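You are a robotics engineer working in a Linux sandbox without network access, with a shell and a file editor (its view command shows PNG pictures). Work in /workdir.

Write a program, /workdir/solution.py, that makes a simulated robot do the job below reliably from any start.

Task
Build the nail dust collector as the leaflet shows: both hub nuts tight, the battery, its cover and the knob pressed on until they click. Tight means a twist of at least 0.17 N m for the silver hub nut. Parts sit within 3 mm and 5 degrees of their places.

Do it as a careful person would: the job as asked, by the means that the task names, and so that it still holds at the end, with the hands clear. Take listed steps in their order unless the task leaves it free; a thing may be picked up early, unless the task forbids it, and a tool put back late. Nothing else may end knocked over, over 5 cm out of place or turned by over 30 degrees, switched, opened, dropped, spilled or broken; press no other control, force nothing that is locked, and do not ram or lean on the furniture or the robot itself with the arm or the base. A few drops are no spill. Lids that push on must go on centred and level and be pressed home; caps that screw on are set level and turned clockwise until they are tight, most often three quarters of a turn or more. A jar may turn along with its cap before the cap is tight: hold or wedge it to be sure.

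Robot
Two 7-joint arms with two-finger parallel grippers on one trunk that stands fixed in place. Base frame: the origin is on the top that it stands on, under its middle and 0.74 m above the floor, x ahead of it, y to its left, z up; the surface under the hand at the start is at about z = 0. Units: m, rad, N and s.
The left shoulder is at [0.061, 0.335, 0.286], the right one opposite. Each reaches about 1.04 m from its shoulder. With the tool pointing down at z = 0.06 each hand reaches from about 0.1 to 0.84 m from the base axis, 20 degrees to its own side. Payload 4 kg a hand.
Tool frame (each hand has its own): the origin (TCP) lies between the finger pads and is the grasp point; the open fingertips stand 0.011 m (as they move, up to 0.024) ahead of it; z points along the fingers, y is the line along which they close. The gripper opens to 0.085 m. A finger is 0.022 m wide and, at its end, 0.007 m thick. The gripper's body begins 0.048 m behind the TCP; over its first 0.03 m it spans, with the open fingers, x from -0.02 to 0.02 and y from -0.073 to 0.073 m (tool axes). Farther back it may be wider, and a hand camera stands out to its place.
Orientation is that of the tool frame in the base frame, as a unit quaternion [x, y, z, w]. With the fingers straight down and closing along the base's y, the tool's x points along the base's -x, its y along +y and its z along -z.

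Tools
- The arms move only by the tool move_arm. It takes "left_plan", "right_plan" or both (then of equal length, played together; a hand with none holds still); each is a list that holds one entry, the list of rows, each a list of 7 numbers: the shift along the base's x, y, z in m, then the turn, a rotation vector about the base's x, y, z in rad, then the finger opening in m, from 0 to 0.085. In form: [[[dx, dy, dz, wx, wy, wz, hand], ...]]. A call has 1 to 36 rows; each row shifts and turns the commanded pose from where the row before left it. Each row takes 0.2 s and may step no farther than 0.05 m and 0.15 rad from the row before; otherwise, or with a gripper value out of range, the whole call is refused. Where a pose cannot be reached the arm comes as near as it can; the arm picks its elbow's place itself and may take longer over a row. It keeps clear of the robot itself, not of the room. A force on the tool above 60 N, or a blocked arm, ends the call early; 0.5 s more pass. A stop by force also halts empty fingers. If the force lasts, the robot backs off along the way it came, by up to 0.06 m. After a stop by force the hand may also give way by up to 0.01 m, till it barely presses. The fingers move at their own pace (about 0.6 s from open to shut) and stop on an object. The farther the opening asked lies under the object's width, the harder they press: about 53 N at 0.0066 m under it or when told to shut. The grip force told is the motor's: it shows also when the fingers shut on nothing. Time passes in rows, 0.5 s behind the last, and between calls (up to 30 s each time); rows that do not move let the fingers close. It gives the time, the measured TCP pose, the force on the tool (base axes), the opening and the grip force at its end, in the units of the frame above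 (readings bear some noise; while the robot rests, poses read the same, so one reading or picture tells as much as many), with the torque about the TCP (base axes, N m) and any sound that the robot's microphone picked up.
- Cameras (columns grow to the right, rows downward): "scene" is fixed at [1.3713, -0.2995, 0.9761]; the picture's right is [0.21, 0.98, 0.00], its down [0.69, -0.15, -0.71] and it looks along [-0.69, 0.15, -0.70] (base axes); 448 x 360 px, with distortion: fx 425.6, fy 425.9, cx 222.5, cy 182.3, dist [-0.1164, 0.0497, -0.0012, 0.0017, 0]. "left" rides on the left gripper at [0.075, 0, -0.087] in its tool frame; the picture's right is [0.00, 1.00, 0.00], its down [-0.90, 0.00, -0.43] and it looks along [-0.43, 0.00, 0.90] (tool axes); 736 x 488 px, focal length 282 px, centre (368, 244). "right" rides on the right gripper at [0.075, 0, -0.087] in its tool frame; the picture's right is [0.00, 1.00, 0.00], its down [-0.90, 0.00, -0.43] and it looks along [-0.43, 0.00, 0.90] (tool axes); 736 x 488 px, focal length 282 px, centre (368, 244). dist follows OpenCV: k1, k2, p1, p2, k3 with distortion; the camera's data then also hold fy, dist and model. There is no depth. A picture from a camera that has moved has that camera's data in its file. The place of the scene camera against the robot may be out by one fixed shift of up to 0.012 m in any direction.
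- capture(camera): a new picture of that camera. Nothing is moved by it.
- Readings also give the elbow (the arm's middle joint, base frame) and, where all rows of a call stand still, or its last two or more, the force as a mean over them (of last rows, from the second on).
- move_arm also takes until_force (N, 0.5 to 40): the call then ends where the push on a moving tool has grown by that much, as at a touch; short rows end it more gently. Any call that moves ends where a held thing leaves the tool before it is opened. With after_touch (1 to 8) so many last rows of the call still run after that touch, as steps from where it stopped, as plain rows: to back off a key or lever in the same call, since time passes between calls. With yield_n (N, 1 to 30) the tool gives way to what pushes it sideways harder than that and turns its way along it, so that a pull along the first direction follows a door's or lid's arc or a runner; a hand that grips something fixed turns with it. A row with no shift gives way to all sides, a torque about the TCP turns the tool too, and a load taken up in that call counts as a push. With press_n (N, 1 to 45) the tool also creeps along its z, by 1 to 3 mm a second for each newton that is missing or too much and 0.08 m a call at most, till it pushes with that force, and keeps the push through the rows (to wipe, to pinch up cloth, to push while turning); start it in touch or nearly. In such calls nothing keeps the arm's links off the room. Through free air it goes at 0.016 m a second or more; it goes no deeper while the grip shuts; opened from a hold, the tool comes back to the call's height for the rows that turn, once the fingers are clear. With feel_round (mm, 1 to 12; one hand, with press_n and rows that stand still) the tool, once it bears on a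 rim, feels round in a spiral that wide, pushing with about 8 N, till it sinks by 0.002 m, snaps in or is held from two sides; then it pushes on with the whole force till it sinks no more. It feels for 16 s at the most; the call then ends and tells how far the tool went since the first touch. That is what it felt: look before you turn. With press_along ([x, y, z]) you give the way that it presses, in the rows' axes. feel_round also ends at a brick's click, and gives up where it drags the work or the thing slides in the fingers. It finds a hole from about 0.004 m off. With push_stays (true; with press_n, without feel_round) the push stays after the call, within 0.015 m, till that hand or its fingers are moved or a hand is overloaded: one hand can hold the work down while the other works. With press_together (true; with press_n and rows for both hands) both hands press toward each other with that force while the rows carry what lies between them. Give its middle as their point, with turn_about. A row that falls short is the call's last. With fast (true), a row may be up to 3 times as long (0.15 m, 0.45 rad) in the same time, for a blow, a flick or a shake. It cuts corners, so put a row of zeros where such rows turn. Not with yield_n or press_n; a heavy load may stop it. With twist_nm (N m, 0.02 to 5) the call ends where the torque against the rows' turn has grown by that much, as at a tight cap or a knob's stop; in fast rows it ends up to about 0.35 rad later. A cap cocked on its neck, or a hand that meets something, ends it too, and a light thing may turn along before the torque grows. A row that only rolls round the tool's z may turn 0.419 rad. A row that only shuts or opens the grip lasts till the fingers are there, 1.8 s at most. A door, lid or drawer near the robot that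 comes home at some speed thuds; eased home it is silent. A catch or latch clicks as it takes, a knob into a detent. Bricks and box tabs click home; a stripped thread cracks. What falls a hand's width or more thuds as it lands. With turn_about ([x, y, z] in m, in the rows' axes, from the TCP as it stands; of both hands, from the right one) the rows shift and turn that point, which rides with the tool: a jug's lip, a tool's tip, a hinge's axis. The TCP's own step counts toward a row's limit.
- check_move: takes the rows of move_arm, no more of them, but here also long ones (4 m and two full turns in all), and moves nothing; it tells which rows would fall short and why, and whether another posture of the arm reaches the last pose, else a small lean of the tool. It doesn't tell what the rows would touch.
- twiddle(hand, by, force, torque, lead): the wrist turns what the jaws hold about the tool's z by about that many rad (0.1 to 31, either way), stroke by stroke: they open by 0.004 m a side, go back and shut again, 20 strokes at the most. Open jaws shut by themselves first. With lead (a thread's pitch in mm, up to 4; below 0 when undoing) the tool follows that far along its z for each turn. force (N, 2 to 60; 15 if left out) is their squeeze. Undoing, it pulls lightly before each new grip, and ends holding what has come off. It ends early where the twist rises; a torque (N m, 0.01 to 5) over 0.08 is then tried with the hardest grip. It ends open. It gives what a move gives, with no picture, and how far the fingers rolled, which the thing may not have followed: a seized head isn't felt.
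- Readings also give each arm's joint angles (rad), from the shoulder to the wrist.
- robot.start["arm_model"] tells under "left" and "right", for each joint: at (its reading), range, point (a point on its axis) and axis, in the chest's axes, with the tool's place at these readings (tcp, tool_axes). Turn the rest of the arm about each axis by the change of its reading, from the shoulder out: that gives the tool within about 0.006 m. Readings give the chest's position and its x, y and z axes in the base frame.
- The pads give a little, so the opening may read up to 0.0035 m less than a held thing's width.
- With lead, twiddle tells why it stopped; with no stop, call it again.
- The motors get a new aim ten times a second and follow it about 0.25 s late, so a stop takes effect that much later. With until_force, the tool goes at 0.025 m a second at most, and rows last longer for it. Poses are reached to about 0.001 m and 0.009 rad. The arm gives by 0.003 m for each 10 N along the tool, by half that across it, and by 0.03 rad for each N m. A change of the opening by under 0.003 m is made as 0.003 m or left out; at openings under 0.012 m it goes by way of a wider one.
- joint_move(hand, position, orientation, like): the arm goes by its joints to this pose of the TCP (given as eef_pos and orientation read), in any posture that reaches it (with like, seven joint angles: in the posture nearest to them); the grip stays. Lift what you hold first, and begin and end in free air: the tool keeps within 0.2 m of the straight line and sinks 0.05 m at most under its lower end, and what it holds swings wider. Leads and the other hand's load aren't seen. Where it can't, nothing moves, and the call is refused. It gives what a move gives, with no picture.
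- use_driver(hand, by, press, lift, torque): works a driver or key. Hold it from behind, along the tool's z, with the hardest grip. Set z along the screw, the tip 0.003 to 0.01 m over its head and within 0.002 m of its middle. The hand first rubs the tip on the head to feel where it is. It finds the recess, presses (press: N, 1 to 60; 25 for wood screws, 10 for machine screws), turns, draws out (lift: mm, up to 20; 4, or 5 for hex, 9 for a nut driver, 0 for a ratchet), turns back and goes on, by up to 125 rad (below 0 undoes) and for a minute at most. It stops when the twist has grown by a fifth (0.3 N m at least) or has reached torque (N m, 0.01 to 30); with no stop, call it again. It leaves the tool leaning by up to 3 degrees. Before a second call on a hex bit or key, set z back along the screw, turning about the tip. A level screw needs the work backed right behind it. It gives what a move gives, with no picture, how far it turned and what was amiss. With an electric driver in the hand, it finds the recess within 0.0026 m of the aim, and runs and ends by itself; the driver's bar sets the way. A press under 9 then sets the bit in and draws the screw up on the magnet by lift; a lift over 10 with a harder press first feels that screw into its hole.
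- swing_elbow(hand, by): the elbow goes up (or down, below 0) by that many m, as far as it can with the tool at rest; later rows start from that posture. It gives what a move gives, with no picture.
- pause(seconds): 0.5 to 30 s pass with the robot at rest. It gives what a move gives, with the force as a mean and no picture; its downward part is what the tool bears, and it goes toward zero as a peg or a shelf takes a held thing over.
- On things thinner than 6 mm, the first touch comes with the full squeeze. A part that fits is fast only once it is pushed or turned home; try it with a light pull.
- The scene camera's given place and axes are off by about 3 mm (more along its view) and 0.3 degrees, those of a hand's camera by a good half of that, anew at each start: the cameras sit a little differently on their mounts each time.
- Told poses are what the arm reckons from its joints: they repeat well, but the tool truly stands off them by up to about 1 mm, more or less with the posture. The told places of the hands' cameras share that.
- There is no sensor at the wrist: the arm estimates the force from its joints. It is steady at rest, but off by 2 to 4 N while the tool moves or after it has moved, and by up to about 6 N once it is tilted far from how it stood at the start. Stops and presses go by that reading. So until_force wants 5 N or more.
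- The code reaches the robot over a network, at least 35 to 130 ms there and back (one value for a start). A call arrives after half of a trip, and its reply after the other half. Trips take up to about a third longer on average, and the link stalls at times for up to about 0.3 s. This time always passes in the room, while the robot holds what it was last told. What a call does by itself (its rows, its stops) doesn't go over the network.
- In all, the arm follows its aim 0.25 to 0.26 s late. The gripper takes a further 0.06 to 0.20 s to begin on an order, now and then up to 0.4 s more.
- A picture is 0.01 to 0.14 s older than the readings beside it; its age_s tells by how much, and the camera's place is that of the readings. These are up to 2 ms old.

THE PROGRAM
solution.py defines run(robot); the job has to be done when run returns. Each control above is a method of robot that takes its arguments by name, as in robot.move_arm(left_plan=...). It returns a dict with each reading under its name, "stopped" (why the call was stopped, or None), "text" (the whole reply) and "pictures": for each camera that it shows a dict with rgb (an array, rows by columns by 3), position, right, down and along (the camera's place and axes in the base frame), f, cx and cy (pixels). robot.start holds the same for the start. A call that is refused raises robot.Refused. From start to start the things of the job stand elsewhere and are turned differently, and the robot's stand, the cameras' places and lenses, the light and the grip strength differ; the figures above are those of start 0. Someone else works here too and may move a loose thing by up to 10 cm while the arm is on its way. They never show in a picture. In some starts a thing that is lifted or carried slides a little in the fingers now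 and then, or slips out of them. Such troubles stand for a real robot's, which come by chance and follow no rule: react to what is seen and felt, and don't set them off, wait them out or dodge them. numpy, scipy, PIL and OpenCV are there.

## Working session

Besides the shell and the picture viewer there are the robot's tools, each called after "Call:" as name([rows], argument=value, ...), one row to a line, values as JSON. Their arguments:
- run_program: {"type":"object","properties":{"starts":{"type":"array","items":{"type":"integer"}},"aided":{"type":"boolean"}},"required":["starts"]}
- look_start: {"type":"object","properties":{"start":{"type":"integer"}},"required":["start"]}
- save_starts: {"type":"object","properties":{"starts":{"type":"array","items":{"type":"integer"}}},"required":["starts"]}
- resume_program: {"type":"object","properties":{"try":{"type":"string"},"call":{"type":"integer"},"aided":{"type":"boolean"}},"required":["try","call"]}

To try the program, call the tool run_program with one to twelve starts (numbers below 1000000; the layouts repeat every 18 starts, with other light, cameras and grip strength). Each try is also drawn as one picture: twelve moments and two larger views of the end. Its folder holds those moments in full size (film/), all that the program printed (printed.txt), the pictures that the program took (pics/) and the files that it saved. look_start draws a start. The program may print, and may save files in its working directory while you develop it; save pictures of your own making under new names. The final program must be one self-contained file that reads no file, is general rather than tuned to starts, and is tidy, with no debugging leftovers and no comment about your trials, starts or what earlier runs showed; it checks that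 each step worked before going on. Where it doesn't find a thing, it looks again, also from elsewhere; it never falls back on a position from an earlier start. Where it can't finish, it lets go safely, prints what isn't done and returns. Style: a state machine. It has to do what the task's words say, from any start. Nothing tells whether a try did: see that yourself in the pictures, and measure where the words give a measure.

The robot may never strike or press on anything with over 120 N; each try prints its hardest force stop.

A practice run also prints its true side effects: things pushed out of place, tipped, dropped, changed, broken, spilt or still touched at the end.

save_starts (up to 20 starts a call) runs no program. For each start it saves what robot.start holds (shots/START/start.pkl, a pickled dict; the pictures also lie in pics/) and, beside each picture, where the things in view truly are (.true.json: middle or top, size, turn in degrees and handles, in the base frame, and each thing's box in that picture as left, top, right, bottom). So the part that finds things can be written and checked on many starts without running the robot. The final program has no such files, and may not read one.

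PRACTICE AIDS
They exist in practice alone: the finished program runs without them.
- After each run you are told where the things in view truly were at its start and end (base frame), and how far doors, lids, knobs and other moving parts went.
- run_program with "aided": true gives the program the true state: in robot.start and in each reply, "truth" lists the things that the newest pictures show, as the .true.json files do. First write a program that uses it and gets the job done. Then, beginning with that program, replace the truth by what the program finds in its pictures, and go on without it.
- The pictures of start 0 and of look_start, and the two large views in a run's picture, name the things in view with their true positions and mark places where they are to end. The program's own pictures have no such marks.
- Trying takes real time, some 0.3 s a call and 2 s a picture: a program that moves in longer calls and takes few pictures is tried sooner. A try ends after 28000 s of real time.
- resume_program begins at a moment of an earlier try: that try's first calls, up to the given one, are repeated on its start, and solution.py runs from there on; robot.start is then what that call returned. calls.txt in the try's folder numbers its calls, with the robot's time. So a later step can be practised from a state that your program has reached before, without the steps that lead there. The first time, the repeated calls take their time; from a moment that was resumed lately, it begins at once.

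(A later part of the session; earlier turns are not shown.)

```bash
cd /workdir && cat src/job.py
```

```text
# ---------------------------------------------------------------- the job

SAFE_HEIGHT = 0.40
LIKELY = 0.45
SURE = 0.58
HOVER = 12 * MM
NUT_TORQUE = 0.3
VISITS = 12
FLOORS = (BOARD_TOP, BOARD_TOP + 26 * MM, 0.0)
ROUND_THE_BASE = [(-0.22, -0.06, 0), (0.0, -0.14, 0), (0.23, -0.06, 0)]
FARTHER_OUT = [(-0.36, -0.06, 0), (-0.16, -0.26, 0), (0.16, -0.26, 0), (0.38, -0.06, 0), (0.0, 0.0, 0)]


class Stuck(Exception):
    """The job can't go on."""


class Job:
    """A state machine: each state is a method that returns the next one.

    Things are pairs of a shape and its pose. A held part's pose is kept in the tool's frame.
    """

    def __init__(self, robot):
        self.robot = robot
        self.arms = [Arm(robot, side) for side in ("left", "right")]
        self.first_views = [arm.view_of(robot.start) for arm in self.arms]
        self.arm = self.base = self.part = self.grasp = self.held = self.bias = self.last_seen = None
        self.assembly, self.loose = BASE, []
        self.done, self.visits = 0, Counter()

    def run(self, state):
        while state:
            self.visits[state.__name__] += 1
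            try:
                if self.visits[state.__name__] > VISITS:
                    raise Stuck(f"too many tries to {state.__name__.replace('_', ' ')}")
                state = state()
            except (Stuck, self.robot.Refused) as trouble:
                return self.give_up(trouble)

    @property
    def step(self):
        return STEPS[self.done]

    def things(self, but=None):
        return [(self.assembly, self.base)] + [thing for thing in self.loose if thing is not but]

    def forget(self, part):
        self.loose = [thing for thing in self.loose if thing is not part]
        self.last_seen = part[1][:3, 3]

    # ------------------------------------------------------------ getting about

    def travel(self, goal):
        """Go to a pose from above: empty over everything, loaded just over what lies on the way."""
        arm = self.arm
        if self.held is None:
            height = max(pose[2, 3] + shape.top for shape, pose in self.things()) + 0.045
        else:
            points = np.vstack([gripper_points(arm.width), apply(self.held, self.step.shape.footprint)])
            swept = np.vstack([apply(at_height(pose, 0), points) for pose in arm.way_to(goal, 0.015)])
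            height = HOVER - headroom(swept, self.things())
        if arm.tool[2, 3] < height - 2 * MM and not arm.move(at_height(arm.tool, height), 0.015):
            return
        arrived = arm.move(at_height(goal, max(height, goal[2, 3])), 0.04 if self.held is None else 0.025)
        if arrived and self.held is None and goal[2, 3] < height:
            arm.lower(goal, 8)

    def look_at(self, point, distance, rolls):
        views = []
        for roll in rolls:
            goal = self.arm.vantage(point, distance, roll)
            if goal is not None:
                self.travel(goal)
                views.append(self.arm.look())
        return views

    def rise(self, arm):
        """Lift a hand over everything on the table, drawing it in where the arm is stretched."""
        arm.slide(max(0.0, 0.25 - arm.tool[2, 3]) * UP)
        outward = (arm.tool[:3, 3] - arm.shoulder) * (1, 1, 0)
        outward *= np.clip(np.linalg.norm(outward), 0.3, 0.5) / np.linalg.norm(outward)
        arm.move(frame(arm.shoulder * (1, 1, 0) + outward + SAFE_HEIGHT * UP, arm.tool[:3, :3]))

    # ------------------------------------------------------------ finding the base and the parts

    def sweep(self):
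        yield self.first_views
        for arm in self.arms:
            self.rise(arm)
        for reach, side in ((0.45, 0.15), (0.6, 0.3), (0.3, 0.35)):
            for arm in self.arms:
                arm.take_posture(arm.upright((reach, -side * arm.sense, SAFE_HEIGHT)))
            yield [arm.look() for arm in self.arms]

    def find_base(self):
        for views in self.sweep():
            found = [entry for view in views for entry in detect([view], BASE, BOARD_TOP, 0.45)]
            rating, self.base = max(found, key=lambda entry: entry[0], default=(0, None))
            if rating > SURE:
                return self.take_position
        raise Stuck("the base is nowhere to be seen")

    def take_position(self):
        """The arm nearer to the base does the work; the other one keeps out of its way."""
        self.first_views = []
        self.arm, idle = sorted(self.arms, key=lambda arm: np.linalg.norm(self.base[:3, 3] - arm.shoulder))
        for arm in (idle, self.arm):
            self.rise(arm)
        idle.take_posture(idle.upright((0.33, -0.5 * idle.sense, SAFE_HEIGHT)))
        self.arm.take_posture(self.arm.upright(self.base[:3, 3] * (1, 1, 0) + 0.33 * UP))
        return self.calibrate

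    def calibrate(self):
        """Look at the base from all round, which gives both its pose and the camera's place on the hand."""
        views = [self.arm.look()]
        found = detect(views, BASE, BOARD_TOP, 0.2)
        if not found or found[0][0] < SURE:
            return self.find_base
        self.base = found[0][1]
        for distance, roll in ((0.22, 1.7), (0.16, 0.6), (0.22, -0.6), (0.16, -1.7)):
            views += self.look_at(apply(self.base, BASE.top * UP), distance, [roll])
        self.base, _ = fit(views, BASE, self.base, reach=10, mount_slack=[0.4 * MM] * 3 + [0.04 * DEG] * 3)
        if min(confirm(views, BASE, self.base, ()), default=0) < SURE:
            return self.take_position
        self.arm.mount = views[0].mount
        return self.survey

    def track_base(self, view, load):
        """Follow the base, which may creep or be moved; tells whether it was seen."""
        pose, support = fit([view], self.assembly, self.base, others=self.loose + [load], reach=4)
        if support < SURE:
            support, pose = next(iter(detect([view], self.assembly, BOARD_TOP, 0.2)), (0, None))
        if support >= SURE:
            self.base = pose
        return support >= SURE

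    def missing(self):
        return Counter(step.shape for step in STEPS[self.done:]) - Counter(shape for shape, _ in self.loose)

    def recheck(self, views):
        """Drop the parts that the views show to be gone from their places; tells whether all are there."""
        gone = [part for part in self.loose if max(confirm(views, *part, self.things(but=part)), default=1) < 0.4]
        for part in gone:
            self.forget(part)
        return not gone

    def take_stock(self, views):
        """Add the missing parts that the views show, the large ones first since they hide the small."""
        floors = FLOORS if len(self.missing()) < 4 else FLOORS[:1]
        for shape in sorted(self.missing(), key=lambda shape: -shape.radius * shape.top):
            found = [entry for floor in floors for entry in detect(views, shape, floor, 0.2, self.things())]
            for rating, pose in sorted(found, key=lambda entry: -entry[0]):
                # The leaflet stands behind the base, and its drawings look much like the parts.
                needed = SURE + 0.2 * ((inverse(self.base) @ pose)[1, 3] > 0.15)
                if rating > needed and shape in self.missing() and not overlaps(shape, pose, self.things()):
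                    self.loose.append((shape, pose))

    def survey(self):
        """Look for the missing parts: where one was last seen, then round the base, then farther out."""
        self.arm.opening = OPEN
        rounds = [apply(self.base, ROUND_THE_BASE), apply(self.base, FARTHER_OUT)]
        if self.last_seen is not None:
            rounds.insert(0, [self.last_seen * (1, 1, 0)])
        roll = 0.5 + 0.3 * (self.visits["survey"] % 3)
        for points in rounds:
            views = [view for point in points for view in self.look_at(point, 0.29, (roll, -roll))]
            self.recheck(views)
            self.take_stock(views)
            if not self.missing():
                break
        if all(shape is not self.step.shape for shape, _ in self.loose):
            raise Stuck(f"the {self.step.shape.name} is nowhere to be seen")
        return self.approach

    # ------------------------------------------------------------ fetching a part

    def approach(self):
        """Hover over the next part and see exactly where it lies."""
        arm, step, plans = self.arm, self.step, []
        for part in self.loose:
            if part[0] is step.shape:
                grasp = plan_grasp(arm, *part, step.place(self.base, part[1], step.stop), self.things(but=part))
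                plans += [(part, grasp)] if grasp else []
        if not plans:
            if step.shape in self.missing():
                return self.survey
            raise Stuck(f"there is no way to grasp the {step.shape.name}")
        part, self.grasp = min(plans, key=lambda plan: plan[1].cost + 5 * gap_between(plan[0][1], self.base))
        arm.opening = self.grasp.ajar
        self.travel(shifted(part[1] @ self.grasp.tool, 0.06 * UP))
        view = arm.look()
        self.forget(part)
        pose = fit([view], *part, others=self.things(), reach=6)[0]
        found = [(rate(view, step.shape, pose, self.things()), pose)]
        found += detect([view], step.shape, pose[2, 3], 0.12, self.things())
        rating, pose = max(found, key=lambda entry: entry[0])
        if rating < SURE:
            return self.survey
        self.part = (step.shape, step.shape.turned_like(pose, part[1]))
        self.loose.append(self.part)
        if not self.recheck([view]):
            return self.survey
        return self.pick if is_near(self.part[1], part[1], 5 * MM, 5 * DEG) else self.approach

    def pick(self):
        """Grip the part, and see how it sits in the fingers while it still rests on the board."""
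        arm, (shape, pose) = self.arm, self.part
        goal = pose @ self.grasp.tool
        arm.move(at_height(goal, arm.tool[2, 3]))
        if arm.lower(goal, 8) < 2.5 * MM:
            arm.settle(goal, 0.8 * MM)
            arm.grip(self.grasp.width - 7 * MM)
            view, others = arm.look(), self.things(but=self.part)
            resting, support = fit([view], shape, pose, others=others, reach=4)
            if self.is_holding() and support > LIKELY and gap_between(resting, pose) < 4 * MM:
                self.forget(self.part)
                self.held = inverse(view.tool) @ resting
                self.bias = inverse(fit_held(view, shape, self.held)[0]) @ self.held
                return self.carry
            arm.grip(self.grasp.ajar)
        arm.slide(0.04 * UP)
        return self.approach

    def is_holding(self):
        return abs(self.arm.width - self.grasp.width) < 2.5 * MM

    def track_held(self, view):
        """Follow the part in the fingers; tells whether it was seen there."""
        held, support = find_held(view, self.step.shape, self.held @ inverse(self.bias))
        if support > LIKELY:
            self.held = held @ self.bias
        return support > LIKELY

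    def tool_at(self, height):
        """The tool's pose that holds the part level over its seat."""
        return self.step.place(self.base, self.arm.tool @ self.held, height) @ inverse(self.held)

    def carry(self):
        self.travel(self.tool_at(self.step.entry + HOVER))
        return self.align if self.is_holding() else self.recover

    def recover(self):
        """The part has left the fingers."""
        print(f"the {self.step.shape.name} slipped out")
        self.last_seen, self.held = self.arm.tool[:3, 3], None
        self.arm.slide(0.05 * UP)
        return self.survey

    def set_back(self):
        """Put the part down where it lay."""
        goal = self.part[1] @ inverse(self.held)
        self.travel(shifted(goal, HOVER * UP))
        self.arm.lower(goal, 8, 0.003, beyond=3 * MM)
        self.let_go()
        self.last_seen = self.part[1][:3, 3]
        return self.survey

    def let_go(self):
        self.held = None
        self.arm.grip(self.grasp.ajar)
        self.arm.slide(0.04 * UP)

    # ------------------------------------------------------------ fitting a part

    def align(self):
        """See the part and its seat in one picture, and bring the one over the other."""
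        arm = self.arm
        view = arm.look()
        if not self.is_holding():
            return self.recover
        if not self.track_held(view):
            return self.set_back
        if not self.track_base(view, (self.step.shape, view.tool @ self.held)):
            arm.move(at_height(arm.tool, min(arm.tool[2, 3] + 0.05, 0.25)))
            return self.align
        goal = self.tool_at(self.step.entry + HOVER)
        if gap_between(goal, arm.tool) > 10 * MM:
            return self.carry
        if is_near(goal, arm.tool, 8 * MM, 2 * DEG):
            return self.insert
        arm.move(at_height(goal, max(goal[2, 3], arm.tool[2, 3])), 0.01)
        arm.lower(goal, 8)
        return self.align

    def insert(self):
        arm, step = self.arm, self.step
        arm.settle(self.tool_at(step.entry + 2.5 * MM), 0.35 * MM)
        goal = at_height(arm.tool, self.tool_at(step.stop)[2, 3])
        engaged = min(5 * MM, 0.55 * (step.entry - step.stop))
        short = arm.lower(goal, step.push, 0.002, beyond=0 if step.finish == "sink" else 6 * MM)
        if short > engaged and self.visits["insert"] > 1 and self.is_holding():
            arm.play([STILL] * 5, press_n=10, feel_round=min(self.visits["insert"], 4), press_along=[0, 0, -1])
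            short = arm.lower(goal, step.push, 0.002)
        if not self.is_holding():
            return self.recover
        if short > engaged:
            arm.move(at_height(arm.tool, self.tool_at(step.entry + HOVER)[2, 3]), 0.01)
            return self.align
        self.let_go()
        return {"screw": self.screw, "click": self.press, "sink": self.press, None: self.inspect}[step.finish]

    def over_seat(self, height):
        """The upright tool with its fingertips at a height over the seat, turned as the part was gripped."""
        tips = apply(self.base, np.r_[self.step.seat[:2], height])
        return tool_pose(tips + fingertip_lead(self.arm.opening) * UP, heading_and_lean(self.arm.tool)[0])

    def touch_top(self):
        """Feel with the shut fingertips how far the part stands above its home."""
        arm, step = self.arm, self.step
        arm.grip(0)
        goal = self.over_seat(step.seat[2] + step.shape.top)
        arm.move(at_height(goal, max(arm.tool[2, 3], goal[2, 3] + step.stop - step.seat[2] + 4 * MM)), 0.01)
        arm.settle(at_height(goal, arm.tool[2, 3]), 0.8 * MM)
        return arm.lower(goal, 6, 0.002, beyond=5 * MM)

    def press(self):
        """Push harder bit by bit, giving way sideways so that the base stays put, until the part clicks."""
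        arm, clicks = self.arm, self.step.finish == "click"
        self.touch_top()
        for _ in range(20):
            if "snap" in arm.sounds or arm.force[2] > (52 if clicks else 12):
                break
            arm.play([np.r_[0.12 * MM * arm.force[:2], -2 * MM, 0, 0, 0], STILL, STILL])
        arm.slide((0.35 * MM * max(arm.force[2], 0) + 8 * MM) * UP, 0.01)
        home = self.touch_top() < 1.5 * MM
        arm.slide(0.03 * UP)
        unheard = clicks and "snap" not in arm.sounds
        return self.inspect if home and not unheard or self.visits["press"] >= 3 else self.press

    def turn_nut(self, by):
        """Take the nut afresh and turn it; tells how far it went and whether it came up tight."""
        arm = self.arm
        arm.grip(self.grasp.ajar)
        goal = arm.upright(self.over_seat(self.step.seat[2] + 2.5 * MM)[:3, 3])
        arm.move(at_height(goal, max(goal[2, 3], arm.tool[2, 3])), 0.01)
        arm.lower(goal, 8)
        arm.settle(goal, 0.6 * MM)
        reply = arm.read(self.robot.twiddle(hand=arm.side, by=by, force=15, torque=NUT_TORQUE, lead=np.sign(by)))
        return abs(reply["fingers rolled"]), "torque asked for" in str(reply["stopped"])

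    def screw(self):
        """Run the nut down. It is tight when it twice resists the torque, the second time without turning."""
        rolled, tight = self.turn_nut(13.0)
        if not tight or rolled > 0.2:
            return self.screw
        self.arm.slide(0.02 * UP)
        home = self.touch_top() < 1.5 * MM
        self.arm.slide(0.02 * UP)
        if home:
            return self.inspect
        self.turn_nut(-13.0)
        return self.screw

    def inspect(self):
        """See that the part sits in its place before it counts as fitted."""
        arm, step = self.arm, self.step
        seat = step.place(self.base, self.part[1], step.seat[2])
        arm.opening = OPEN
        self.travel(shifted(seat @ self.grasp.tool, 0.06 * UP))
        view = arm.look()
        self.track_base(view, (step.shape, seat))
        seat = step.place(self.base, seat, step.seat[2])
        pose, support = fit([view], step.shape, seat, others=self.loose, reach=4)
        if support < LIKELY or not is_near(step.shape.turned_like(pose, seat), seat, 2.5 * MM, 4 * DEG):
            raise Stuck(f"the {step.shape.name} doesn't sit in its place")
        print(f"step {self.done + 1}: {step.shape.name} fitted")
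        self.assembly = self.assembly.with_part(step.shape, step.seat, step.weight)
        self.done, self.visits, arm.sounds = self.done + 1, Counter(), ""
        return self.approach if self.done < len(STEPS) else self.withdraw

    # ------------------------------------------------------------ ending

    def withdraw(self):
        self.rise(self.arm)
        print("the dust collector is built")

    def give_up(self, trouble):
        print(f"stopped: {trouble}")
        print("not done:", ", ".join(step.shape.name for step in STEPS[self.done:]))
        if self.arm is None:
            return
        try:
            if self.held is not None:
                self.set_back()
            self.rise(self.arm)
        except self.robot.Refused as refusal:
            print(f"the hand couldn't be drawn back: {refusal}")


def run(robot):
    job = Job(robot)
    job.run(job.find_base)
```

```bash
cd /workdir && cat src/geom.py src/kit.py
```

```text
import copy
from collections import Counter

import cv2
import numpy as np
from scipy.spatial.transform import Rotation

MM = 0.001
DEG = np.pi / 180
UP = np.array([0.0, 0.0, 1.0])


# ---------------------------------------------------------------- geometry

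def wrap(angle, period=2 * np.pi):
    return (angle + period / 2) % period - period / 2


def turn(rotvec):
    return Rotation.from_rotvec(rotvec).as_matrix()


def rotvec_of(matrix):
    return Rotation.from_matrix(matrix).as_rotvec()


def frame(position=(0, 0, 0), axes=None):
    pose = np.eye(4)
    pose[:3, 3] = position
    if axes is not None:
        pose[:3, :3] = axes
    return pose


def level(x, y, z, yaw=0.0):
    return frame((x, y, z), turn(yaw * UP))


def inverse(pose):
    return frame(-pose[:3, :3].T @ pose[:3, 3], pose[:3, :3].T)


def apply(pose, points):
    return np.asarray(points) @ pose[:3, :3].T + pose[:3, 3]


def shifted(pose, shift):
    return frame(pose[:3, 3] + shift, pose[:3, :3])


def at_height(pose, z):
    return shifted(pose, (z - pose[2, 3]) * UP)


def yaw_of(pose):
    return np.arctan2(pose[1, 0] - pose[0, 1], pose[0, 0] + pose[1, 1])


def tilt_of(pose):
    return np.arccos(np.clip(pose[2, 2], -1, 1))


def gap_between(a, b):
    return np.linalg.norm(a[:2, 3] - b[:2, 3])


def is_near(a, b, distance, angle):
    between = inverse(a) @ b
    return np.linalg.norm(between[:3, 3]) < distance and np.linalg.norm(rotvec_of(between[:3, :3])) < angle


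def rounded_distance(x, y, block):
    """Signed distance from the outline of a block, in its plane."""
    cx, cy, width, depth, radius = block[:5]
    a = np.abs(x - cx) - width / 2 + radius
    b = np.abs(y - cy) - depth / 2 + radius
    return np.hypot(np.maximum(a, 0), np.maximum(b, 0)) + np.minimum(np.maximum(a, b), 0) - radius


def rounded_outline(cx, cy, width, depth, radius, z, spacing):
    """Evenly spaced points and their tangents, anticlockwise round a rounded rectangle."""
    half = np.array([width / 2 - radius, depth / 2 - radius])
    points, tangents = [], []
    for side, signs in enumerate(((1, 1), (-1, 1), (-1, -1), (1, -1))):
        start = side * np.pi / 2
        corner = half * signs
        count = int(round(radius * np.pi / 2 / spacing))
        count = max(count, 4) if half.max() < 1e-6 else count
        for angle in start + (np.arange(count) + 0.5) / max(count, 1) * np.pi / 2:
            points.append(corner + radius * np.array([np.cos(angle), np.sin(angle)]))
            tangents.append([-np.sin(angle), np.cos(angle)])
        outward = np.array([-np.sin(start), np.cos(start)])
        along = np.array([-outward[1], outward[0]])
        length = 2 * half[side % 2]
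        count = int(round(length / spacing))
        for travel in (np.arange(count) + 0.5) / max(count, 1) * length:
            points.append(corner + radius * outward + travel * along)
            tangents.append(along)
    points, tangents = np.array(points), np.array(tangents)
    return np.c_[points + (cx, cy), np.full(len(points), z)], np.c_[tangents, np.zeros(len(points))]


def hidden(points, eye, blocks, margin):
    """Which points are screened from the eye by upright blocks, all given in one frame."""
    ray = eye - points
    ray[np.abs(ray) < 1e-9] = 1e-9
    screened = np.zeros(len(points), bool)
    for block in blocks:
        cx, cy, width, depth, _, bottom, top = block
        low = np.array([cx - width / 2, cy - depth / 2, bottom]) - margin
        high = np.array([cx + width / 2, cy + depth / 2, top]) + margin
        a, b = (low - points) / ray, (high - points) / ray
        enter = np.maximum(np.minimum(a, b).max(1), 0)
        leave = np.minimum(np.maximum(a, b).min(1), 1)
        hit = np.flatnonzero((enter < leave) & ~screened)
        steps = enter[hit, None] + (leave - enter)[hit, None] * np.linspace(0.02, 0.98, 9)
        x, y = (points[hit, k, None] + steps * ray[hit, k, None] for k in (0, 1))
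        screened[hit] = (rounded_distance(x, y, block) < margin).any(1)
    return screened


# ---------------------------------------------------------------- the kit

BOARD_TOP = 8 * MM


class Shape:
    """A part's model, given in mm with the origin in the middle of its underside.

    An outline is (x, y, width, depth, corner radius, z, weight), a block is (x, y, width, depth,
    corner radius, bottom, top). Blocks screen the view; with the bulk they are what a finger can hit.
    The face shows the part's colour; the mark is a stretch of its axis, from one height to another,
    that stands out from the face. A grip is (x, y, fingertip height, heading, width, cost).
    """

    def __init__(self, name, period, outlines, blocks, face, colour, grips=(), bulk=(), mark=None):
        self.name, self.period, self.colour, self.grips = name, period * DEG, colour, grips
        self.blocks = np.array(blocks, float) * MM
        self.solids = np.array([*blocks, *bulk], float) * MM
        self.height = outlines[0][5] * MM
        self.top = self.blocks[:, 6].max()
        self.radius = np.hypot(*outlines[0][2:4]) / 2 * MM if period else outlines[0][2] / 2 * MM
        spacing = np.clip(self.radius / 25, 1 * MM, 2.5 * MM)
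        traced = [rounded_outline(*np.array(outline[:6], float) * MM, spacing) for outline in outlines]
        self.points = np.vstack([points for points, _ in traced])
        self.tangents = np.vstack([tangents for _, tangents in traced])
        self.weights = np.concatenate([np.full(len(t[0]), float(o[6])) for t, o in zip(traced, outlines)])
        self.face = np.vstack([rounded_outline(*np.array(ring, float) * MM, 2 * spacing)[0] for ring in face])
        self.mark = None if mark is None else np.linspace(*mark, 9)[:, None] * MM * UP
        self.footprint = traced[0][0] * (1, 1, 0)

    def turned_like(self, pose, other):
        """Of the poses that look the same for this shape, the one that is turned most like another."""
        spin = wrap(yaw_of(other) - yaw_of(pose))
        return pose @ level(0, 0, 0, spin - wrap(spin, self.period) if self.period else spin)

    def with_part(self, part, seat, weight):
        """This shape with a part fixed to it, whose outlines count by the weight."""
        whole = copy.copy(self)
        offset = np.r_[seat[:2], 0, 0, 0, seat[2], seat[2]]
        whole.blocks = np.vstack([self.blocks, part.blocks + offset])
        whole.solids = np.vstack([self.solids, part.solids + offset])
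        whole.points = np.vstack([self.points, part.points + seat])
        whole.tangents = np.vstack([self.tangents, part.tangents])
        whole.weights = np.r_[self.weights, weight * part.weights]
        return whole


def disc(diameter, *rest):
    return (0, 0, diameter, diameter, diameter / 2) + rest


BASE = Shape(
    "base", 360,
    [(0, 0, 200, 196, 12, 24.5, 1)]
    + [(x, 5, 35.2, 35.2, 3, 26, 0.7) for x in (-44.5, 44.5)] + [(-40, -72, 67.2, 33.2, 3, 26, 0.7)]
    + [(x, 5, 32.8, 32.8, 2, 24.7, 1) for x in (-44.5, 44.5)] + [(-40, -72, 64.8, 30.8, 2, 24.7, 1)],
    [(0, 0, 200, 196, 12, 0, 22), (60, -72, 6, 6, 3, 26, 37)]
    + [(x, 76, 9.4, 9.4, 4.7, 26, 42) for x in (-50, 50)]
    + [(x, y, 8, 8, 0, 26, 34) for x in (-82.5, 82.5) for y in (-33, 43)],
    [(0, 0, 186, 184, 10, 26), (0, 10, 30, 100, 5, 26)], "white",
    bulk=[(0, 0, 200, 196, 12, 0, 26)])
MOTOR = Shape(
    "motor", 90,
    [(0, 0, 32, 32, 3, 25, 0.8), (0, 0, 30.2, 30.2, 2, 26, 0.4), disc(4, 57, 1.5)]
    + [(0, 0, 32, 32, 3, z, 0.6) for z in (19.4, 6.4, 1)],
    [(0, 0, 32, 32, 3, 1, 25), disc(5.6, 25, 56)],
    [(0, 0, 24, 24, 3, 26), (0, 0, 16, 16, 3, 26)], "black",
    [(0, 0, 17.5, 0, 32, 0)], mark=(31, 56))
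IMPELLER = Shape(
    "impeller", 0,
    [disc(72, 2, 0.5), disc(20, 19.7, 1), disc(6.4, 20, 1)],
    [disc(20, 0, 19.5), disc(72, 0, 2)],
    [disc(14, 20), disc(40, 2), disc(60, 2)], "teal",
    [(0, 0, 11, 0, 20, 0)], [disc(72, 0, 9)])
NUT = Shape(
    "hub nut", 0,
    [disc(24.4, 12, 1), disc(6.3, 12, 1.5), disc(24, 0, 0.3)],
    [disc(24, 0, 12)],
    [disc(13, 12), disc(18, 12)], "silver",
    [(0, 0, 2.5, 0, 24, 0)], mark=(12, 12))
BATTERY = Shape(
    "battery", 180,
    [(0, 0, 64, 30, 3, 23, 1), (0, 0, 62.4, 28.3, 2, 24, 0.5), (0, 0, 64, 30, 3, 0.6, 0.8)],
    [(0, 0, 64, 30, 3, 1, 23)],
    [(0, 0, 56, 23, 2, 24), (0, 0, 40, 2, 0, 24)], "orange",
    [(0, 0, 12, 0, 30, 0), (0, 0, 12, 90, 64, 1)])
KNOB = Shape(
    "knob", 0,
    [disc(22, 16, 1), disc(23.7, 0, 1)],
    [disc(22, 0, 16), disc(23.7, 0, 3)],
    [disc(4, 16), disc(10, 16), disc(16, 16)], "black",
    [(0, 0, 4, 0, 24, 0)])
COVER = Shape(
    "battery cover", 180,
    [(0, 0, 72, 38, 5, 12.2, 1), (0, 0, 68.5, 34.4, 3.5, 14, 0.5), (0, 0, 72, 38, 5, 0.3, 0.8)],
    [(0, 0, 72, 38, 5, 0, 12.2), (0, 0, 68.5, 34.4, 3.5, 12, 14)],
    [(0, 0, 62, 28, 3, 14), (0, 0, 44, 10, 0, 14)], "pink",
    [(0, 0, 3.5, 0, 38, 0), (0, 0, 3.5, 90, 72, 1)])
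SHROUD = Shape(
    "shroud", 180,
    [(0, 0, 182, 93, 5, 75, 1), (0, 0, 174, 85, 1, 74, 0.7), (0, 0, 4, 85, 0, 66.7, 0.5),
     (0, 0, 182, 93, 5, 0, 1)],
    [(0, y, 174, 4, 0, 0, 74) for y in (-44.5, 44.5)] + [(x, 0, 4, 85, 0, 0, 74) for x in (-89, 89)]
    + [(0, 0, 4, 85, 0, 0, 66.7)],
    [(0, 0, 178, 89, 3, 75), (0, 0, 174, 85, 0, 62)], "pink",
    [(0, 0, 52, 90, 4, 0), (89, 0, 55, 90, 4, 2)] + [(x, 44.5, 55, 0, 4, 1) for x in (-20, 20)])
FILTER = Shape(
    "filter", 180,
    [(0, 0, 83, 83, 3, 12, 1)] + [(x, 0, 36, 76, 0, 12, 1) for x in (-20, 20)] + [(0, 0, 83, 83, 3, 0, 0.5)],
    [(0, 0, 83, 83, 3, 0, 12), (0, 0, 4, 28, 0, 12, 25)],
    [(0, 0, 79.5, 79.5, 1, 12), (0, 0, 0.5, 76, 0, 12)], "blue",
    [(0, 0, 14, 90, 4, 0), (0, 0, 14, 0, 28, 2)])
GRILLE = Shape(
    "grille", 180,
    [(0, 0, 182, 93, 6, 8.3, 1)],
    [(0, 0, 182, 93, 6, 6, 8.3), (0, 0, 172, 83, 2, 0, 6), (0, 0, 6, 30, 0, 8, 20)],
    [(0, 0, 174, 85, 3, 8.3)], "silver",
    [(0, 0, 10, 90, 6, 0), (0, 0, 10, 0, 30, 2)])
REST = Shape(
    "wrist rest", 180,
    [(0, 0, 160, 34, 12, 72, 1), (0, 0, 156, 30.4, 11, 76.6, 0.4), (0, 0, 145.8, 20, 9, 80, 1),
     (0, 0, 158, 34, 10, 0, 1)],
    [(0, 0, 160, 34, 12, 20, 72), (0, 0, 158, 34, 10, 0, 20), (0, 0, 145.8, 20, 9, 72, 80)],
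    [(0, 0, 150, 25, 10, 78), (0, 0, 130, 8, 3, 80)], "maroon",
    [(0, 0, 68, 0, 34, 0)])


class Step:
    """A step of the leaflet. Places and the heights of the part's underside are in mm on the base.

    The part meets its guides at entry, goes down to stop in the fingers and ends at home. Its
    outlines then help to place later parts, by a weight that is low where it sits loosely.
    """

    def __init__(self, shape, x, y, entry, stop, home, finish=None, push=10, weight=0.5):
        self.shape, self.finish, self.push, self.weight = shape, finish, push, weight
        self.seat = np.array([x, y, home]) * MM
        self.entry, self.stop = entry * MM, stop * MM

    def place(self, base, pose, height):
        """The pose over the seat that a part reaches from its own with the least turn."""
        return self.shape.turned_like(base @ level(*self.seat[:2], height), pose)


FANS = (-44.5, 44.5)
STEPS = (
    [Step(MOTOR, x, 5, 26, 12, 12) for x in FANS]
    + [Step(IMPELLER, x, 5, 69, 38, 38) for x in FANS]
    + [Step(NUT, x, 5, 69, 64, 58, "screw") for x in FANS]
    + [Step(BATTERY, -40, -72, 26, 19, 12, "click", push=22),
       Step(KNOB, 60, -72, 37, 27, 26, "click"),
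       Step(COVER, -40, -72, 36, 27, 26, "click"),
       Step(SHROUD, 0, 5, 34, 26, 26, weight=1.0)]
    + [Step(FILTER, x, 5, 101, 74, 74, weight=0.02) for x in FANS]
    + [Step(GRILLE, 0, 5, 101, 95, 95, weight=0.1),
       Step(REST, 0, 76, 42, 37.5, 26, "sink")])
```

```bash
cd /workdir && cat src/search.py src/arm.py src/plan.py
```

```text
# ---------------------------------------------------------------- finding things

# Bounds on log(red / green), log(blue / green) and brightness.
COLOURS = {
    "white": ((-0.14, 0.16), (-0.18, 0.10), (105, 256)),
    "silver": ((-0.14, 0.16), (-0.18, 0.12), (70, 256)),
    "black": ((-0.15, 0.16), (-0.14, 0.14), (10, 150)),
    "teal": ((-9.0, -0.17), (-0.20, 0.20), (25, 240)),
    "orange": ((0.08, 9.0), (-9.0, -0.28), (50, 256)),
    "pink": ((0.04, 0.65), (-0.28, 0.04), (50, 256)),
    "blue": ((-9.0, -0.09), (0.09, 9.0), (40, 256)),
    "maroon": ((0.25, 9.0), (-0.05, 0.5), (20, 190)),
}


def has_colour(rgb, name):
    rgb = np.maximum(rgb, 1.0)
    values = (np.log(rgb[..., 0] / rgb[..., 1]), np.log(rgb[..., 2] / rgb[..., 1]), rgb.mean(-1))
    return np.all([(low < value) & (value < high) for value, (low, high) in zip(values, COLOURS[name])], 0)


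def sight(view, shape, pose, others=()):
    return view.sees(apply(pose, shape.face), others).mean()


def rate(view, shape, pose, others=()):
    """From 0 to 1: how well the outlines, the colour and the mark of a part show at a pose."""
    face = apply(pose, shape.face)
    seen = view.sees(face, others)
    search = EdgeSearch(view, shape, pose, others, 2.5)
    if not seen.any() or len(search.points) < 8:
        return 0.0
    rgb = view.sample(view.project(face[seen])[0][None])[0]
    shade = np.median(rgb.mean(1))
    matching = has_colour(rgb, shape.colour)
    if shape.colour in ("black", "silver"):
        matching &= np.abs(rgb.mean(1) - shade) < 15 + 0.2 * shade
    rating = search.support(pose) / search.weights.sum() * min(1.0, matching.mean() / 0.7, seen.mean() / 0.5)
    if shape.mark is not None and view.sees(apply(pose, shape.mark), others).all():
        contrast = np.abs(view.sample(view.project(apply(pose, shape.mark))[0][None])[0].mean(1) - shade)
        rating *= np.clip(np.median(contrast) / 25, 0.4, 1.0)
    return rating


def free_pixels(view, others, floor):
    """A mask of the picture without the gripper and without the known things that rise above a floor."""
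    mask = np.ones(view.image.shape[:2], np.float32)
    solids = [(block, view.tool) for block in gripper_blocks(view.opening + 4 * MM)]
    solids += [(block, pose) for shape, pose in others for block in shape.solids if pose[2, 3] + block[6] > floor + MM]
    for (cx, cy, width, depth, radius, bottom, top), pose in solids:
        ring = [(cx + a * (width / 2 - radius * k), cy + b * (depth / 2 - radius * (1 - k)), z)
                for a in (-1, 1) for b in (-1, 1) for k in (0, 1) for z in (bottom, top)]
        pixels, local = view.project(apply(pose, ring))
        if local[:, 2].max() > 0.02:
            cv2.fillConvexPoly(mask, cv2.convexHull(np.clip(pixels, -5000, 5000).astype(np.int32)), 0)
    return cv2.erode(mask, np.ones((5, 5), np.uint8))


def stamp(points, values, size):
    image = np.zeros((size, size), np.float32)
    cells = np.rint(points + size // 2).astype(int)
    np.add.at(image, (cells[:, 1], cells[:, 0]), values / len(points))
    return image


def candidates(view, shape, floor, span, others):
    """Rough upright poses on a floor, by matching outline and colour in a top view made of the picture."""
    height = floor + shape.height
    pixel = (view.camera[2, 3] - height) / view.focal
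    step = shape.radius / (16 if shape.period else 10)
    fine = int(np.clip(round(step / pixel), 1, 3))
    cells = 2 * int((span + shape.radius) / step)
    ticks = (np.arange(cells * fine) - (fine - 1) / 2) / fine * step
    corner = view.middle(height)[:2] - cells / 2 * step
    xs, ys = np.meshgrid(corner[0] + ticks, corner[1] + ticks)
    pixels, local = view.project(np.c_[xs.ravel(), ys.ravel(), np.full(xs.size, height)])
    pixels[local[:, 2] < 0.02] = -1
    u, v = (np.clip(pixels[:, k], -9, 9999).reshape(xs.shape).astype(np.float32) for k in (0, 1))
    top = cv2.remap(cv2.GaussianBlur(view.image, (0, 0), max(0.3 * step / fine / pixel, 0.3)), u, v, cv2.INTER_LINEAR)
    valid = cv2.erode(cv2.remap(free_pixels(view, others, floor), u, v, cv2.INTER_NEAREST), np.ones((3, 3), np.uint8))

    gx, gy = (cv2.Sobel(top, -1, *order, scale=1 / 8) for order in ((1, 0), (0, 1)))
    scale = valid / ((gx * gx + gy * gy).mean(2) + 5.0 ** 2)
    cos2, sin2, coloured = (
        cv2.GaussianBlur(cv2.resize(image, (cells, cells), interpolation=cv2.INTER_AREA), (0, 0), 0.6)
        for image in ((gy * gy - gx * gx).mean(2) * scale, -2 * (gx * gy).mean(2) * scale,
                      has_colour(top, shape.colour) * valid))

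    flat = np.abs(shape.points[:, 2] - shape.height) < 2.5 * MM
    face = shape.face[np.abs(shape.face[:, 2] - shape.height) < 8 * MM]
    size = 2 * int(shape.radius / step) + 5
    best, best_yaw = np.zeros(cos2.shape, np.float32), np.zeros(cos2.shape)
    for yaw in np.arange(0, max(shape.period, 1e-3), 1.5 * step / shape.radius):
        spin = turn(yaw * UP)[:2, :2].T / step
        outline = shape.points[flat, :2] @ spin
        doubled = 2 * (np.arctan2(shape.tangents[flat, 1], shape.tangents[flat, 0]) + yaw)
        edge = sum(cv2.filter2D(image, -1, stamp(outline, values, size), borderType=cv2.BORDER_CONSTANT)
                   for image, values in ((cos2, np.cos(doubled)), (sin2, np.sin(doubled))))
        colour = cv2.filter2D(coloured, -1, stamp(face[:, :2] @ spin, 1.0, size), borderType=cv2.BORDER_CONSTANT)
        score = edge * (0.1 + colour)
        best_yaw[score > best] = yaw
        best = np.maximum(best, score)

    least = max(0.4 * best.max(), 0.04)
    for _ in range(8):
        row, column = np.unravel_index(best.argmax(), best.shape)
        if best[row, column] < least:
            break
        yield level(corner[0] + column * step, corner[1] + row * step, floor, best_yaw[row, column])
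        cv2.circle(best, (int(column), int(row)), size // 5, 0, -1)


def confirm(views, shape, pose, others):
    """The ratings of a pose in the views that have it in sight."""
    ratings = []
    for view in views:
        if sight(view, shape, pose, others) > 0.6:
            fitted = fit([view], shape, pose, others=others, reach=3)[0]
            ratings.append(rate(view, shape, fitted, others) if gap_between(fitted, pose) < 3.5 * MM else 0.0)
    return ratings


def detect(views, shape, floor, span, others=()):
    """Rated poses of a shape that stands on a floor and is none of the other things, the best first."""
    found = []
    for view in views:
        for rough in candidates(view, shape, floor, span, others):
            for yaw in np.arange(4) * np.pi / 2 if shape.period > np.pi else [0]:
                pose = rough @ level(0, 0, 0, yaw)
                reach = np.clip(view.focal * shape.radius / 12 / np.linalg.norm(view.camera[:3, 3] - pose[:3, 3]), 4, 12)
                pose = fit([view], shape, pose, others=others, reach=reach)[0]
                rating = rate(view, shape, pose, others)
                if rating > 0.4 and not overlaps(shape, pose, others):
                    seconds = confirm([other for other in views if other is not view], shape, pose, others)
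                    found.append((np.mean([rating, *seconds]) * (1.0 if seconds else 0.9), pose))
    return sorted(found, key=lambda entry: -entry[0])


def overlaps(shape, pose, others):
    points = shape.footprint[::3] * np.array([0.8, 0.4, 0.0])[:, None, None]
    return clearance(apply(pose, points.reshape(-1, 3) + 3 * MM * UP), others) < 0

# ---------------------------------------------------------------- the arm

OPEN = 85 * MM
WRIST = 0.31
STILL = np.zeros(6)
FLIP = np.diag([1.0, -1.0, -1.0])
MOUNT = frame((0.075, 0, -0.0875), turn((0, -25.48 * DEG, 0)) @ turn(90 * DEG * UP))


def tool_pose(position, heading, lean=0.0):
    """The tool pointing down with its camera towards the heading, leaning about its closing axis."""
    return frame(position, turn(heading * UP) @ FLIP @ turn((0, lean, 0)))


def heading_and_lean(tool):
    axis = np.cross(-UP, tool[:3, 2])
    size = np.linalg.norm(axis)
    tilt = axis / max(size, 1e-9) * np.arctan2(size, -tool[2, 2])
    upright = turn(-tilt) @ tool[:3, :3]
    return np.arctan2(upright[1, 0], upright[0, 0]), upright.T @ tilt


class Arm:
    """One arm with its gripper and camera."""

    def __init__(self, robot, side):
        self.robot, self.side = robot, side
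        self.sense = 1 if side == "right" else -1
        first_joint = robot.start["arm_model"][side]["point"][0]
        self.shoulder = np.multiply(first_joint, (1, 1, 0)) + robot.start["chest position"]
        self.opening, self.mount, self.sounds = OPEN, MOUNT, ""
        self.read(robot.start)

    def read(self, reply):
        axes = Rotation.from_quat(reply[self.side + "_orientation"]).as_matrix()
        self.tool = frame(reply[self.side + "_eef_pos"], axes)
        self.force = np.array(reply[self.side + "_force"])
        self.width = reply[self.side + "_gripper_width"]
        self.joints = reply[self.side + "_joint angles"]
        self.sounds += str(reply.get("heard") or "")
        return reply

    def view_of(self, reply):
        return View(reply["pictures"][self.side], self.tool, self.mount, self.width)

    def look(self):
        self.read(self.robot.pause(seconds=0.5))
        return self.view_of(self.robot.capture(camera=self.side))

    def wrist(self, tool):
        return tool[:3, 3] - WRIST * tool[:3, 2] - self.shoulder

    def reaches(self, tool, lift=0.0):
        wrist = self.wrist(tool)
        return np.linalg.norm(wrist) > 0.29 and np.linalg.norm(wrist + lift * UP) < 0.712

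    def bearing(self, tool):
        return np.arctan2(*self.wrist(tool)[1::-1])

    def roll(self, tool):
        """The last joint's turn: zero where the camera is on the side away from the shoulder."""
        return wrap(heading_and_lean(tool)[0] - self.bearing(tool))

    def upright(self, position):
        return tool_pose(position, self.bearing(tool_pose(position, 0)))

    def vantage(self, point, distance, roll):
        """A pose from which the camera sees a point; points far off or close by call for a lean."""
        bearing = self.bearing(tool_pose(point, 0))
        to_point = self.mount[:3, 3] + distance * GAZE
        for lean in np.array([0, 10, -10, 20, -20, 30, -30, 40]) * DEG:
            axes = turn(lean * np.array([np.sin(bearing), -np.cos(bearing), 0])) @ turn((bearing + roll) * UP) @ FLIP
            goal = frame(point - axes @ to_point, axes)
            if self.reaches(goal):
                return goal
        return None

    def play(self, steps, **options):
        """Run steps of shift and turn; tells whether they ran to their end."""
        rows = [[*map(float, step), float(self.opening)] for step in steps]
        for first in range(0, len(rows), 36):
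            plan = {self.side + "_plan": [rows[first:first + 36]]}
            if self.read(self.robot.move_arm(**plan, **options))["stopped"]:
                return False
        return True

    def way_to(self, goal, pace):
        """The poses on the way to a goal, turning the way round that the last joint has room for."""
        (heading, lean), (last_heading, last_lean) = heading_and_lean(self.tool), heading_and_lean(goal)
        sweep = wrap(last_heading - heading)
        roll = self.sense * self.joints[6] + sweep - wrap(self.bearing(goal) - self.bearing(self.tool))
        sweep -= 2 * np.pi * np.round(roll / (2 * np.pi))
        shift = goal[:3, 3] - self.tool[:3, 3]
        count = int(1 + max(np.linalg.norm(shift) / pace, np.hypot(sweep, np.linalg.norm(last_lean - lean)) / 0.14))
        return [frame(self.tool[:3, 3] + share * shift,
                      turn((heading + share * sweep) * UP) @ FLIP @ turn(lean + share * (last_lean - lean)))
                for share in np.linspace(0, 1, count + 1)]

    def steps_to(self, goal, pace):
        way = self.way_to(goal, pace)
        return [np.r_[b[:3, 3] - a[:3, 3], rotvec_of(b[:3, :3] @ a[:3, :3].T)] for a, b in zip(way, way[1:])]

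    def move(self, goal, pace=0.04, **options):
        return self.play(self.steps_to(goal, pace), **options)

    def slide(self, shift, pace=0.02, **options):
        count = int(1 + np.linalg.norm(shift) / pace)
        return self.play([np.r_[np.divide(shift, count), 0, 0, 0]] * count, **options)

    def settle(self, goal, tolerance):
        """Close in on a pose in small steps, against the friction of the joints."""
        for gain in (1.0, 0.7, 0.6, 0.5):
            shift, twist = goal[:3, 3] - self.tool[:3, 3], rotvec_of(goal[:3, :3] @ self.tool[:3, :3].T)
            if np.linalg.norm(shift * (1, 1, 0.5)) < tolerance and np.linalg.norm(twist) < 20 * tolerance:
                break
            if not self.play([gain * step for step in self.steps_to(goal, 0.01)] + [STILL] * 2):
                return False
        return True

    def lower(self, goal, force, pace=0.005, beyond=0.0):
        """Go down to a pose, or beyond it, until something resists; tells how far above it that was."""
        for _ in range(4):
            before = self.tool[2, 3]
            self.move(shifted(goal, -beyond * UP), pace, until_force=force)
            if min(self.tool[2, 3] - goal[2, 3], before - self.tool[2, 3]) < 1.5 * MM:
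                break
        return self.tool[2, 3] - goal[2, 3]

    def grip(self, opening):
        self.opening = float(np.clip(opening, 0, OPEN))
        self.play([STILL] * 2)

    def take_posture(self, goal):
        """Go to a pose with the elbow up and the joints near the middle of their ranges."""
        like = [self.sense * self.bearing(goal), 0.5, 0.0, 1.3, 0.0, 1.3, self.sense * self.roll(goal)]
        self.read(self.robot.joint_move(
            hand=self.side, position=goal[:3, 3].tolist(),
            orientation=Rotation.from_matrix(goal[:3, :3]).as_quat().tolist(), like=[float(q) for q in like]))

# ---------------------------------------------------------------- choosing grasps and ways

LEANS = np.array([0, 4, -4, 8, -8, 12, -12, 16, -16, 20, -20, 25, -25]) * DEG
CAMERA_BLOCK = (0.06, 0, 0.08, 0.06, 0, -0.13, -0.068)


def gripper_points(opening):
    points = []
    for cx, cy, width, depth, _, back, front in gripper_blocks(opening) + [CAMERA_BLOCK]:
        spans = ((cx - width / 2, cx + width / 2), (cy - depth / 2, cy + depth / 2))
        xs, ys = np.meshgrid(*(np.linspace(a, b, 2 + int((b - a) / 0.008)) for a, b in spans))
        points += [np.c_[xs.ravel(), ys.ravel(), np.full(xs.size, z)] for z in (front, (front + back) / 2)]
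    return np.vstack(points)


def offsets(points, obstacles):
    """For each block of the obstacles: how far the points near it lie beside it and above it."""
    for shape, pose in obstacles:
        local = apply(inverse(pose), points)
        local = local[np.hypot(local[:, 0], local[:, 1]) < shape.radius + 0.02]
        for block in shape.solids if len(local) else ():
            yield rounded_distance(local[:, 0], local[:, 1], block), local[:, 2] - block[6]


def clearance(points, obstacles):
    """The least distance from points, and all above them, to things that stand on the board."""
    return min((np.maximum(aside, above).min() for aside, above in offsets(points, obstacles)), default=1.0)


def headroom(points, obstacles):
    """How high points pass over the things that lie near them."""
    return min((above[aside < 15 * MM].min(initial=1.0) for aside, above in offsets(points, obstacles)), default=1.0)


def strain(arm, tool, opening, obstacles):
    """The cost of working at a tool pose; infinite where the arm or the fingers have no room."""
    roll = abs(arm.roll(tool))
    if roll > 2.2 or not arm.reaches(tool, lift=0.07):
        return np.inf
    room = clearance(apply(tool, gripper_points(opening)), obstacles)
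    return 0.1 * roll ** 2 + (max(0, 8 * MM - room) / (4 * MM)) ** 2 if room > 1 * MM else np.inf


class Grasp:
    """The tool's pose on a part, with the width between the pads there."""

    def __init__(self, grip, spin, lean):
        x, y, tip, heading, width, cost = grip
        axes = tool_pose((0, 0, 0), heading * DEG, lean)[:3, :3]
        self.width = width * MM
        tips = np.array([x, y, tip + 11 * abs(np.sin(lean))]) * MM
        self.tool = level(0, 0, 0, spin) @ frame(tips - fingertip_lead(self.width) * axes[:, 2], axes)
        self.cost = cost + abs(lean) / (8 * DEG)
        self.ajar = min(self.width + 12 * MM, OPEN)


def plan_grasp(arm, shape, pose, seat, obstacles):
    """The grasp that suits both the part's place and its seat, or None."""
    spins = np.arange(0, 2 * np.pi - 1e-6, shape.period or 15 * DEG)
    grasps = [Grasp((x, y, tip, heading + half, width, cost), spin, lean)
              for x, y, tip, heading, width, cost in shape.grips
              for half in ((0, 180) if x or y else (0,)) for spin in spins for lean in LEANS]
    best, best_cost = None, np.inf
    for grasp in sorted(grasps, key=lambda grasp: grasp.cost):
        cost = grasp.cost
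        for place in (pose, seat):
            if cost < best_cost:
                cost += strain(arm, place @ grasp.tool, grasp.ajar, obstacles)
        if cost < best_cost:
            best, best_cost = grasp, cost
    return best
```

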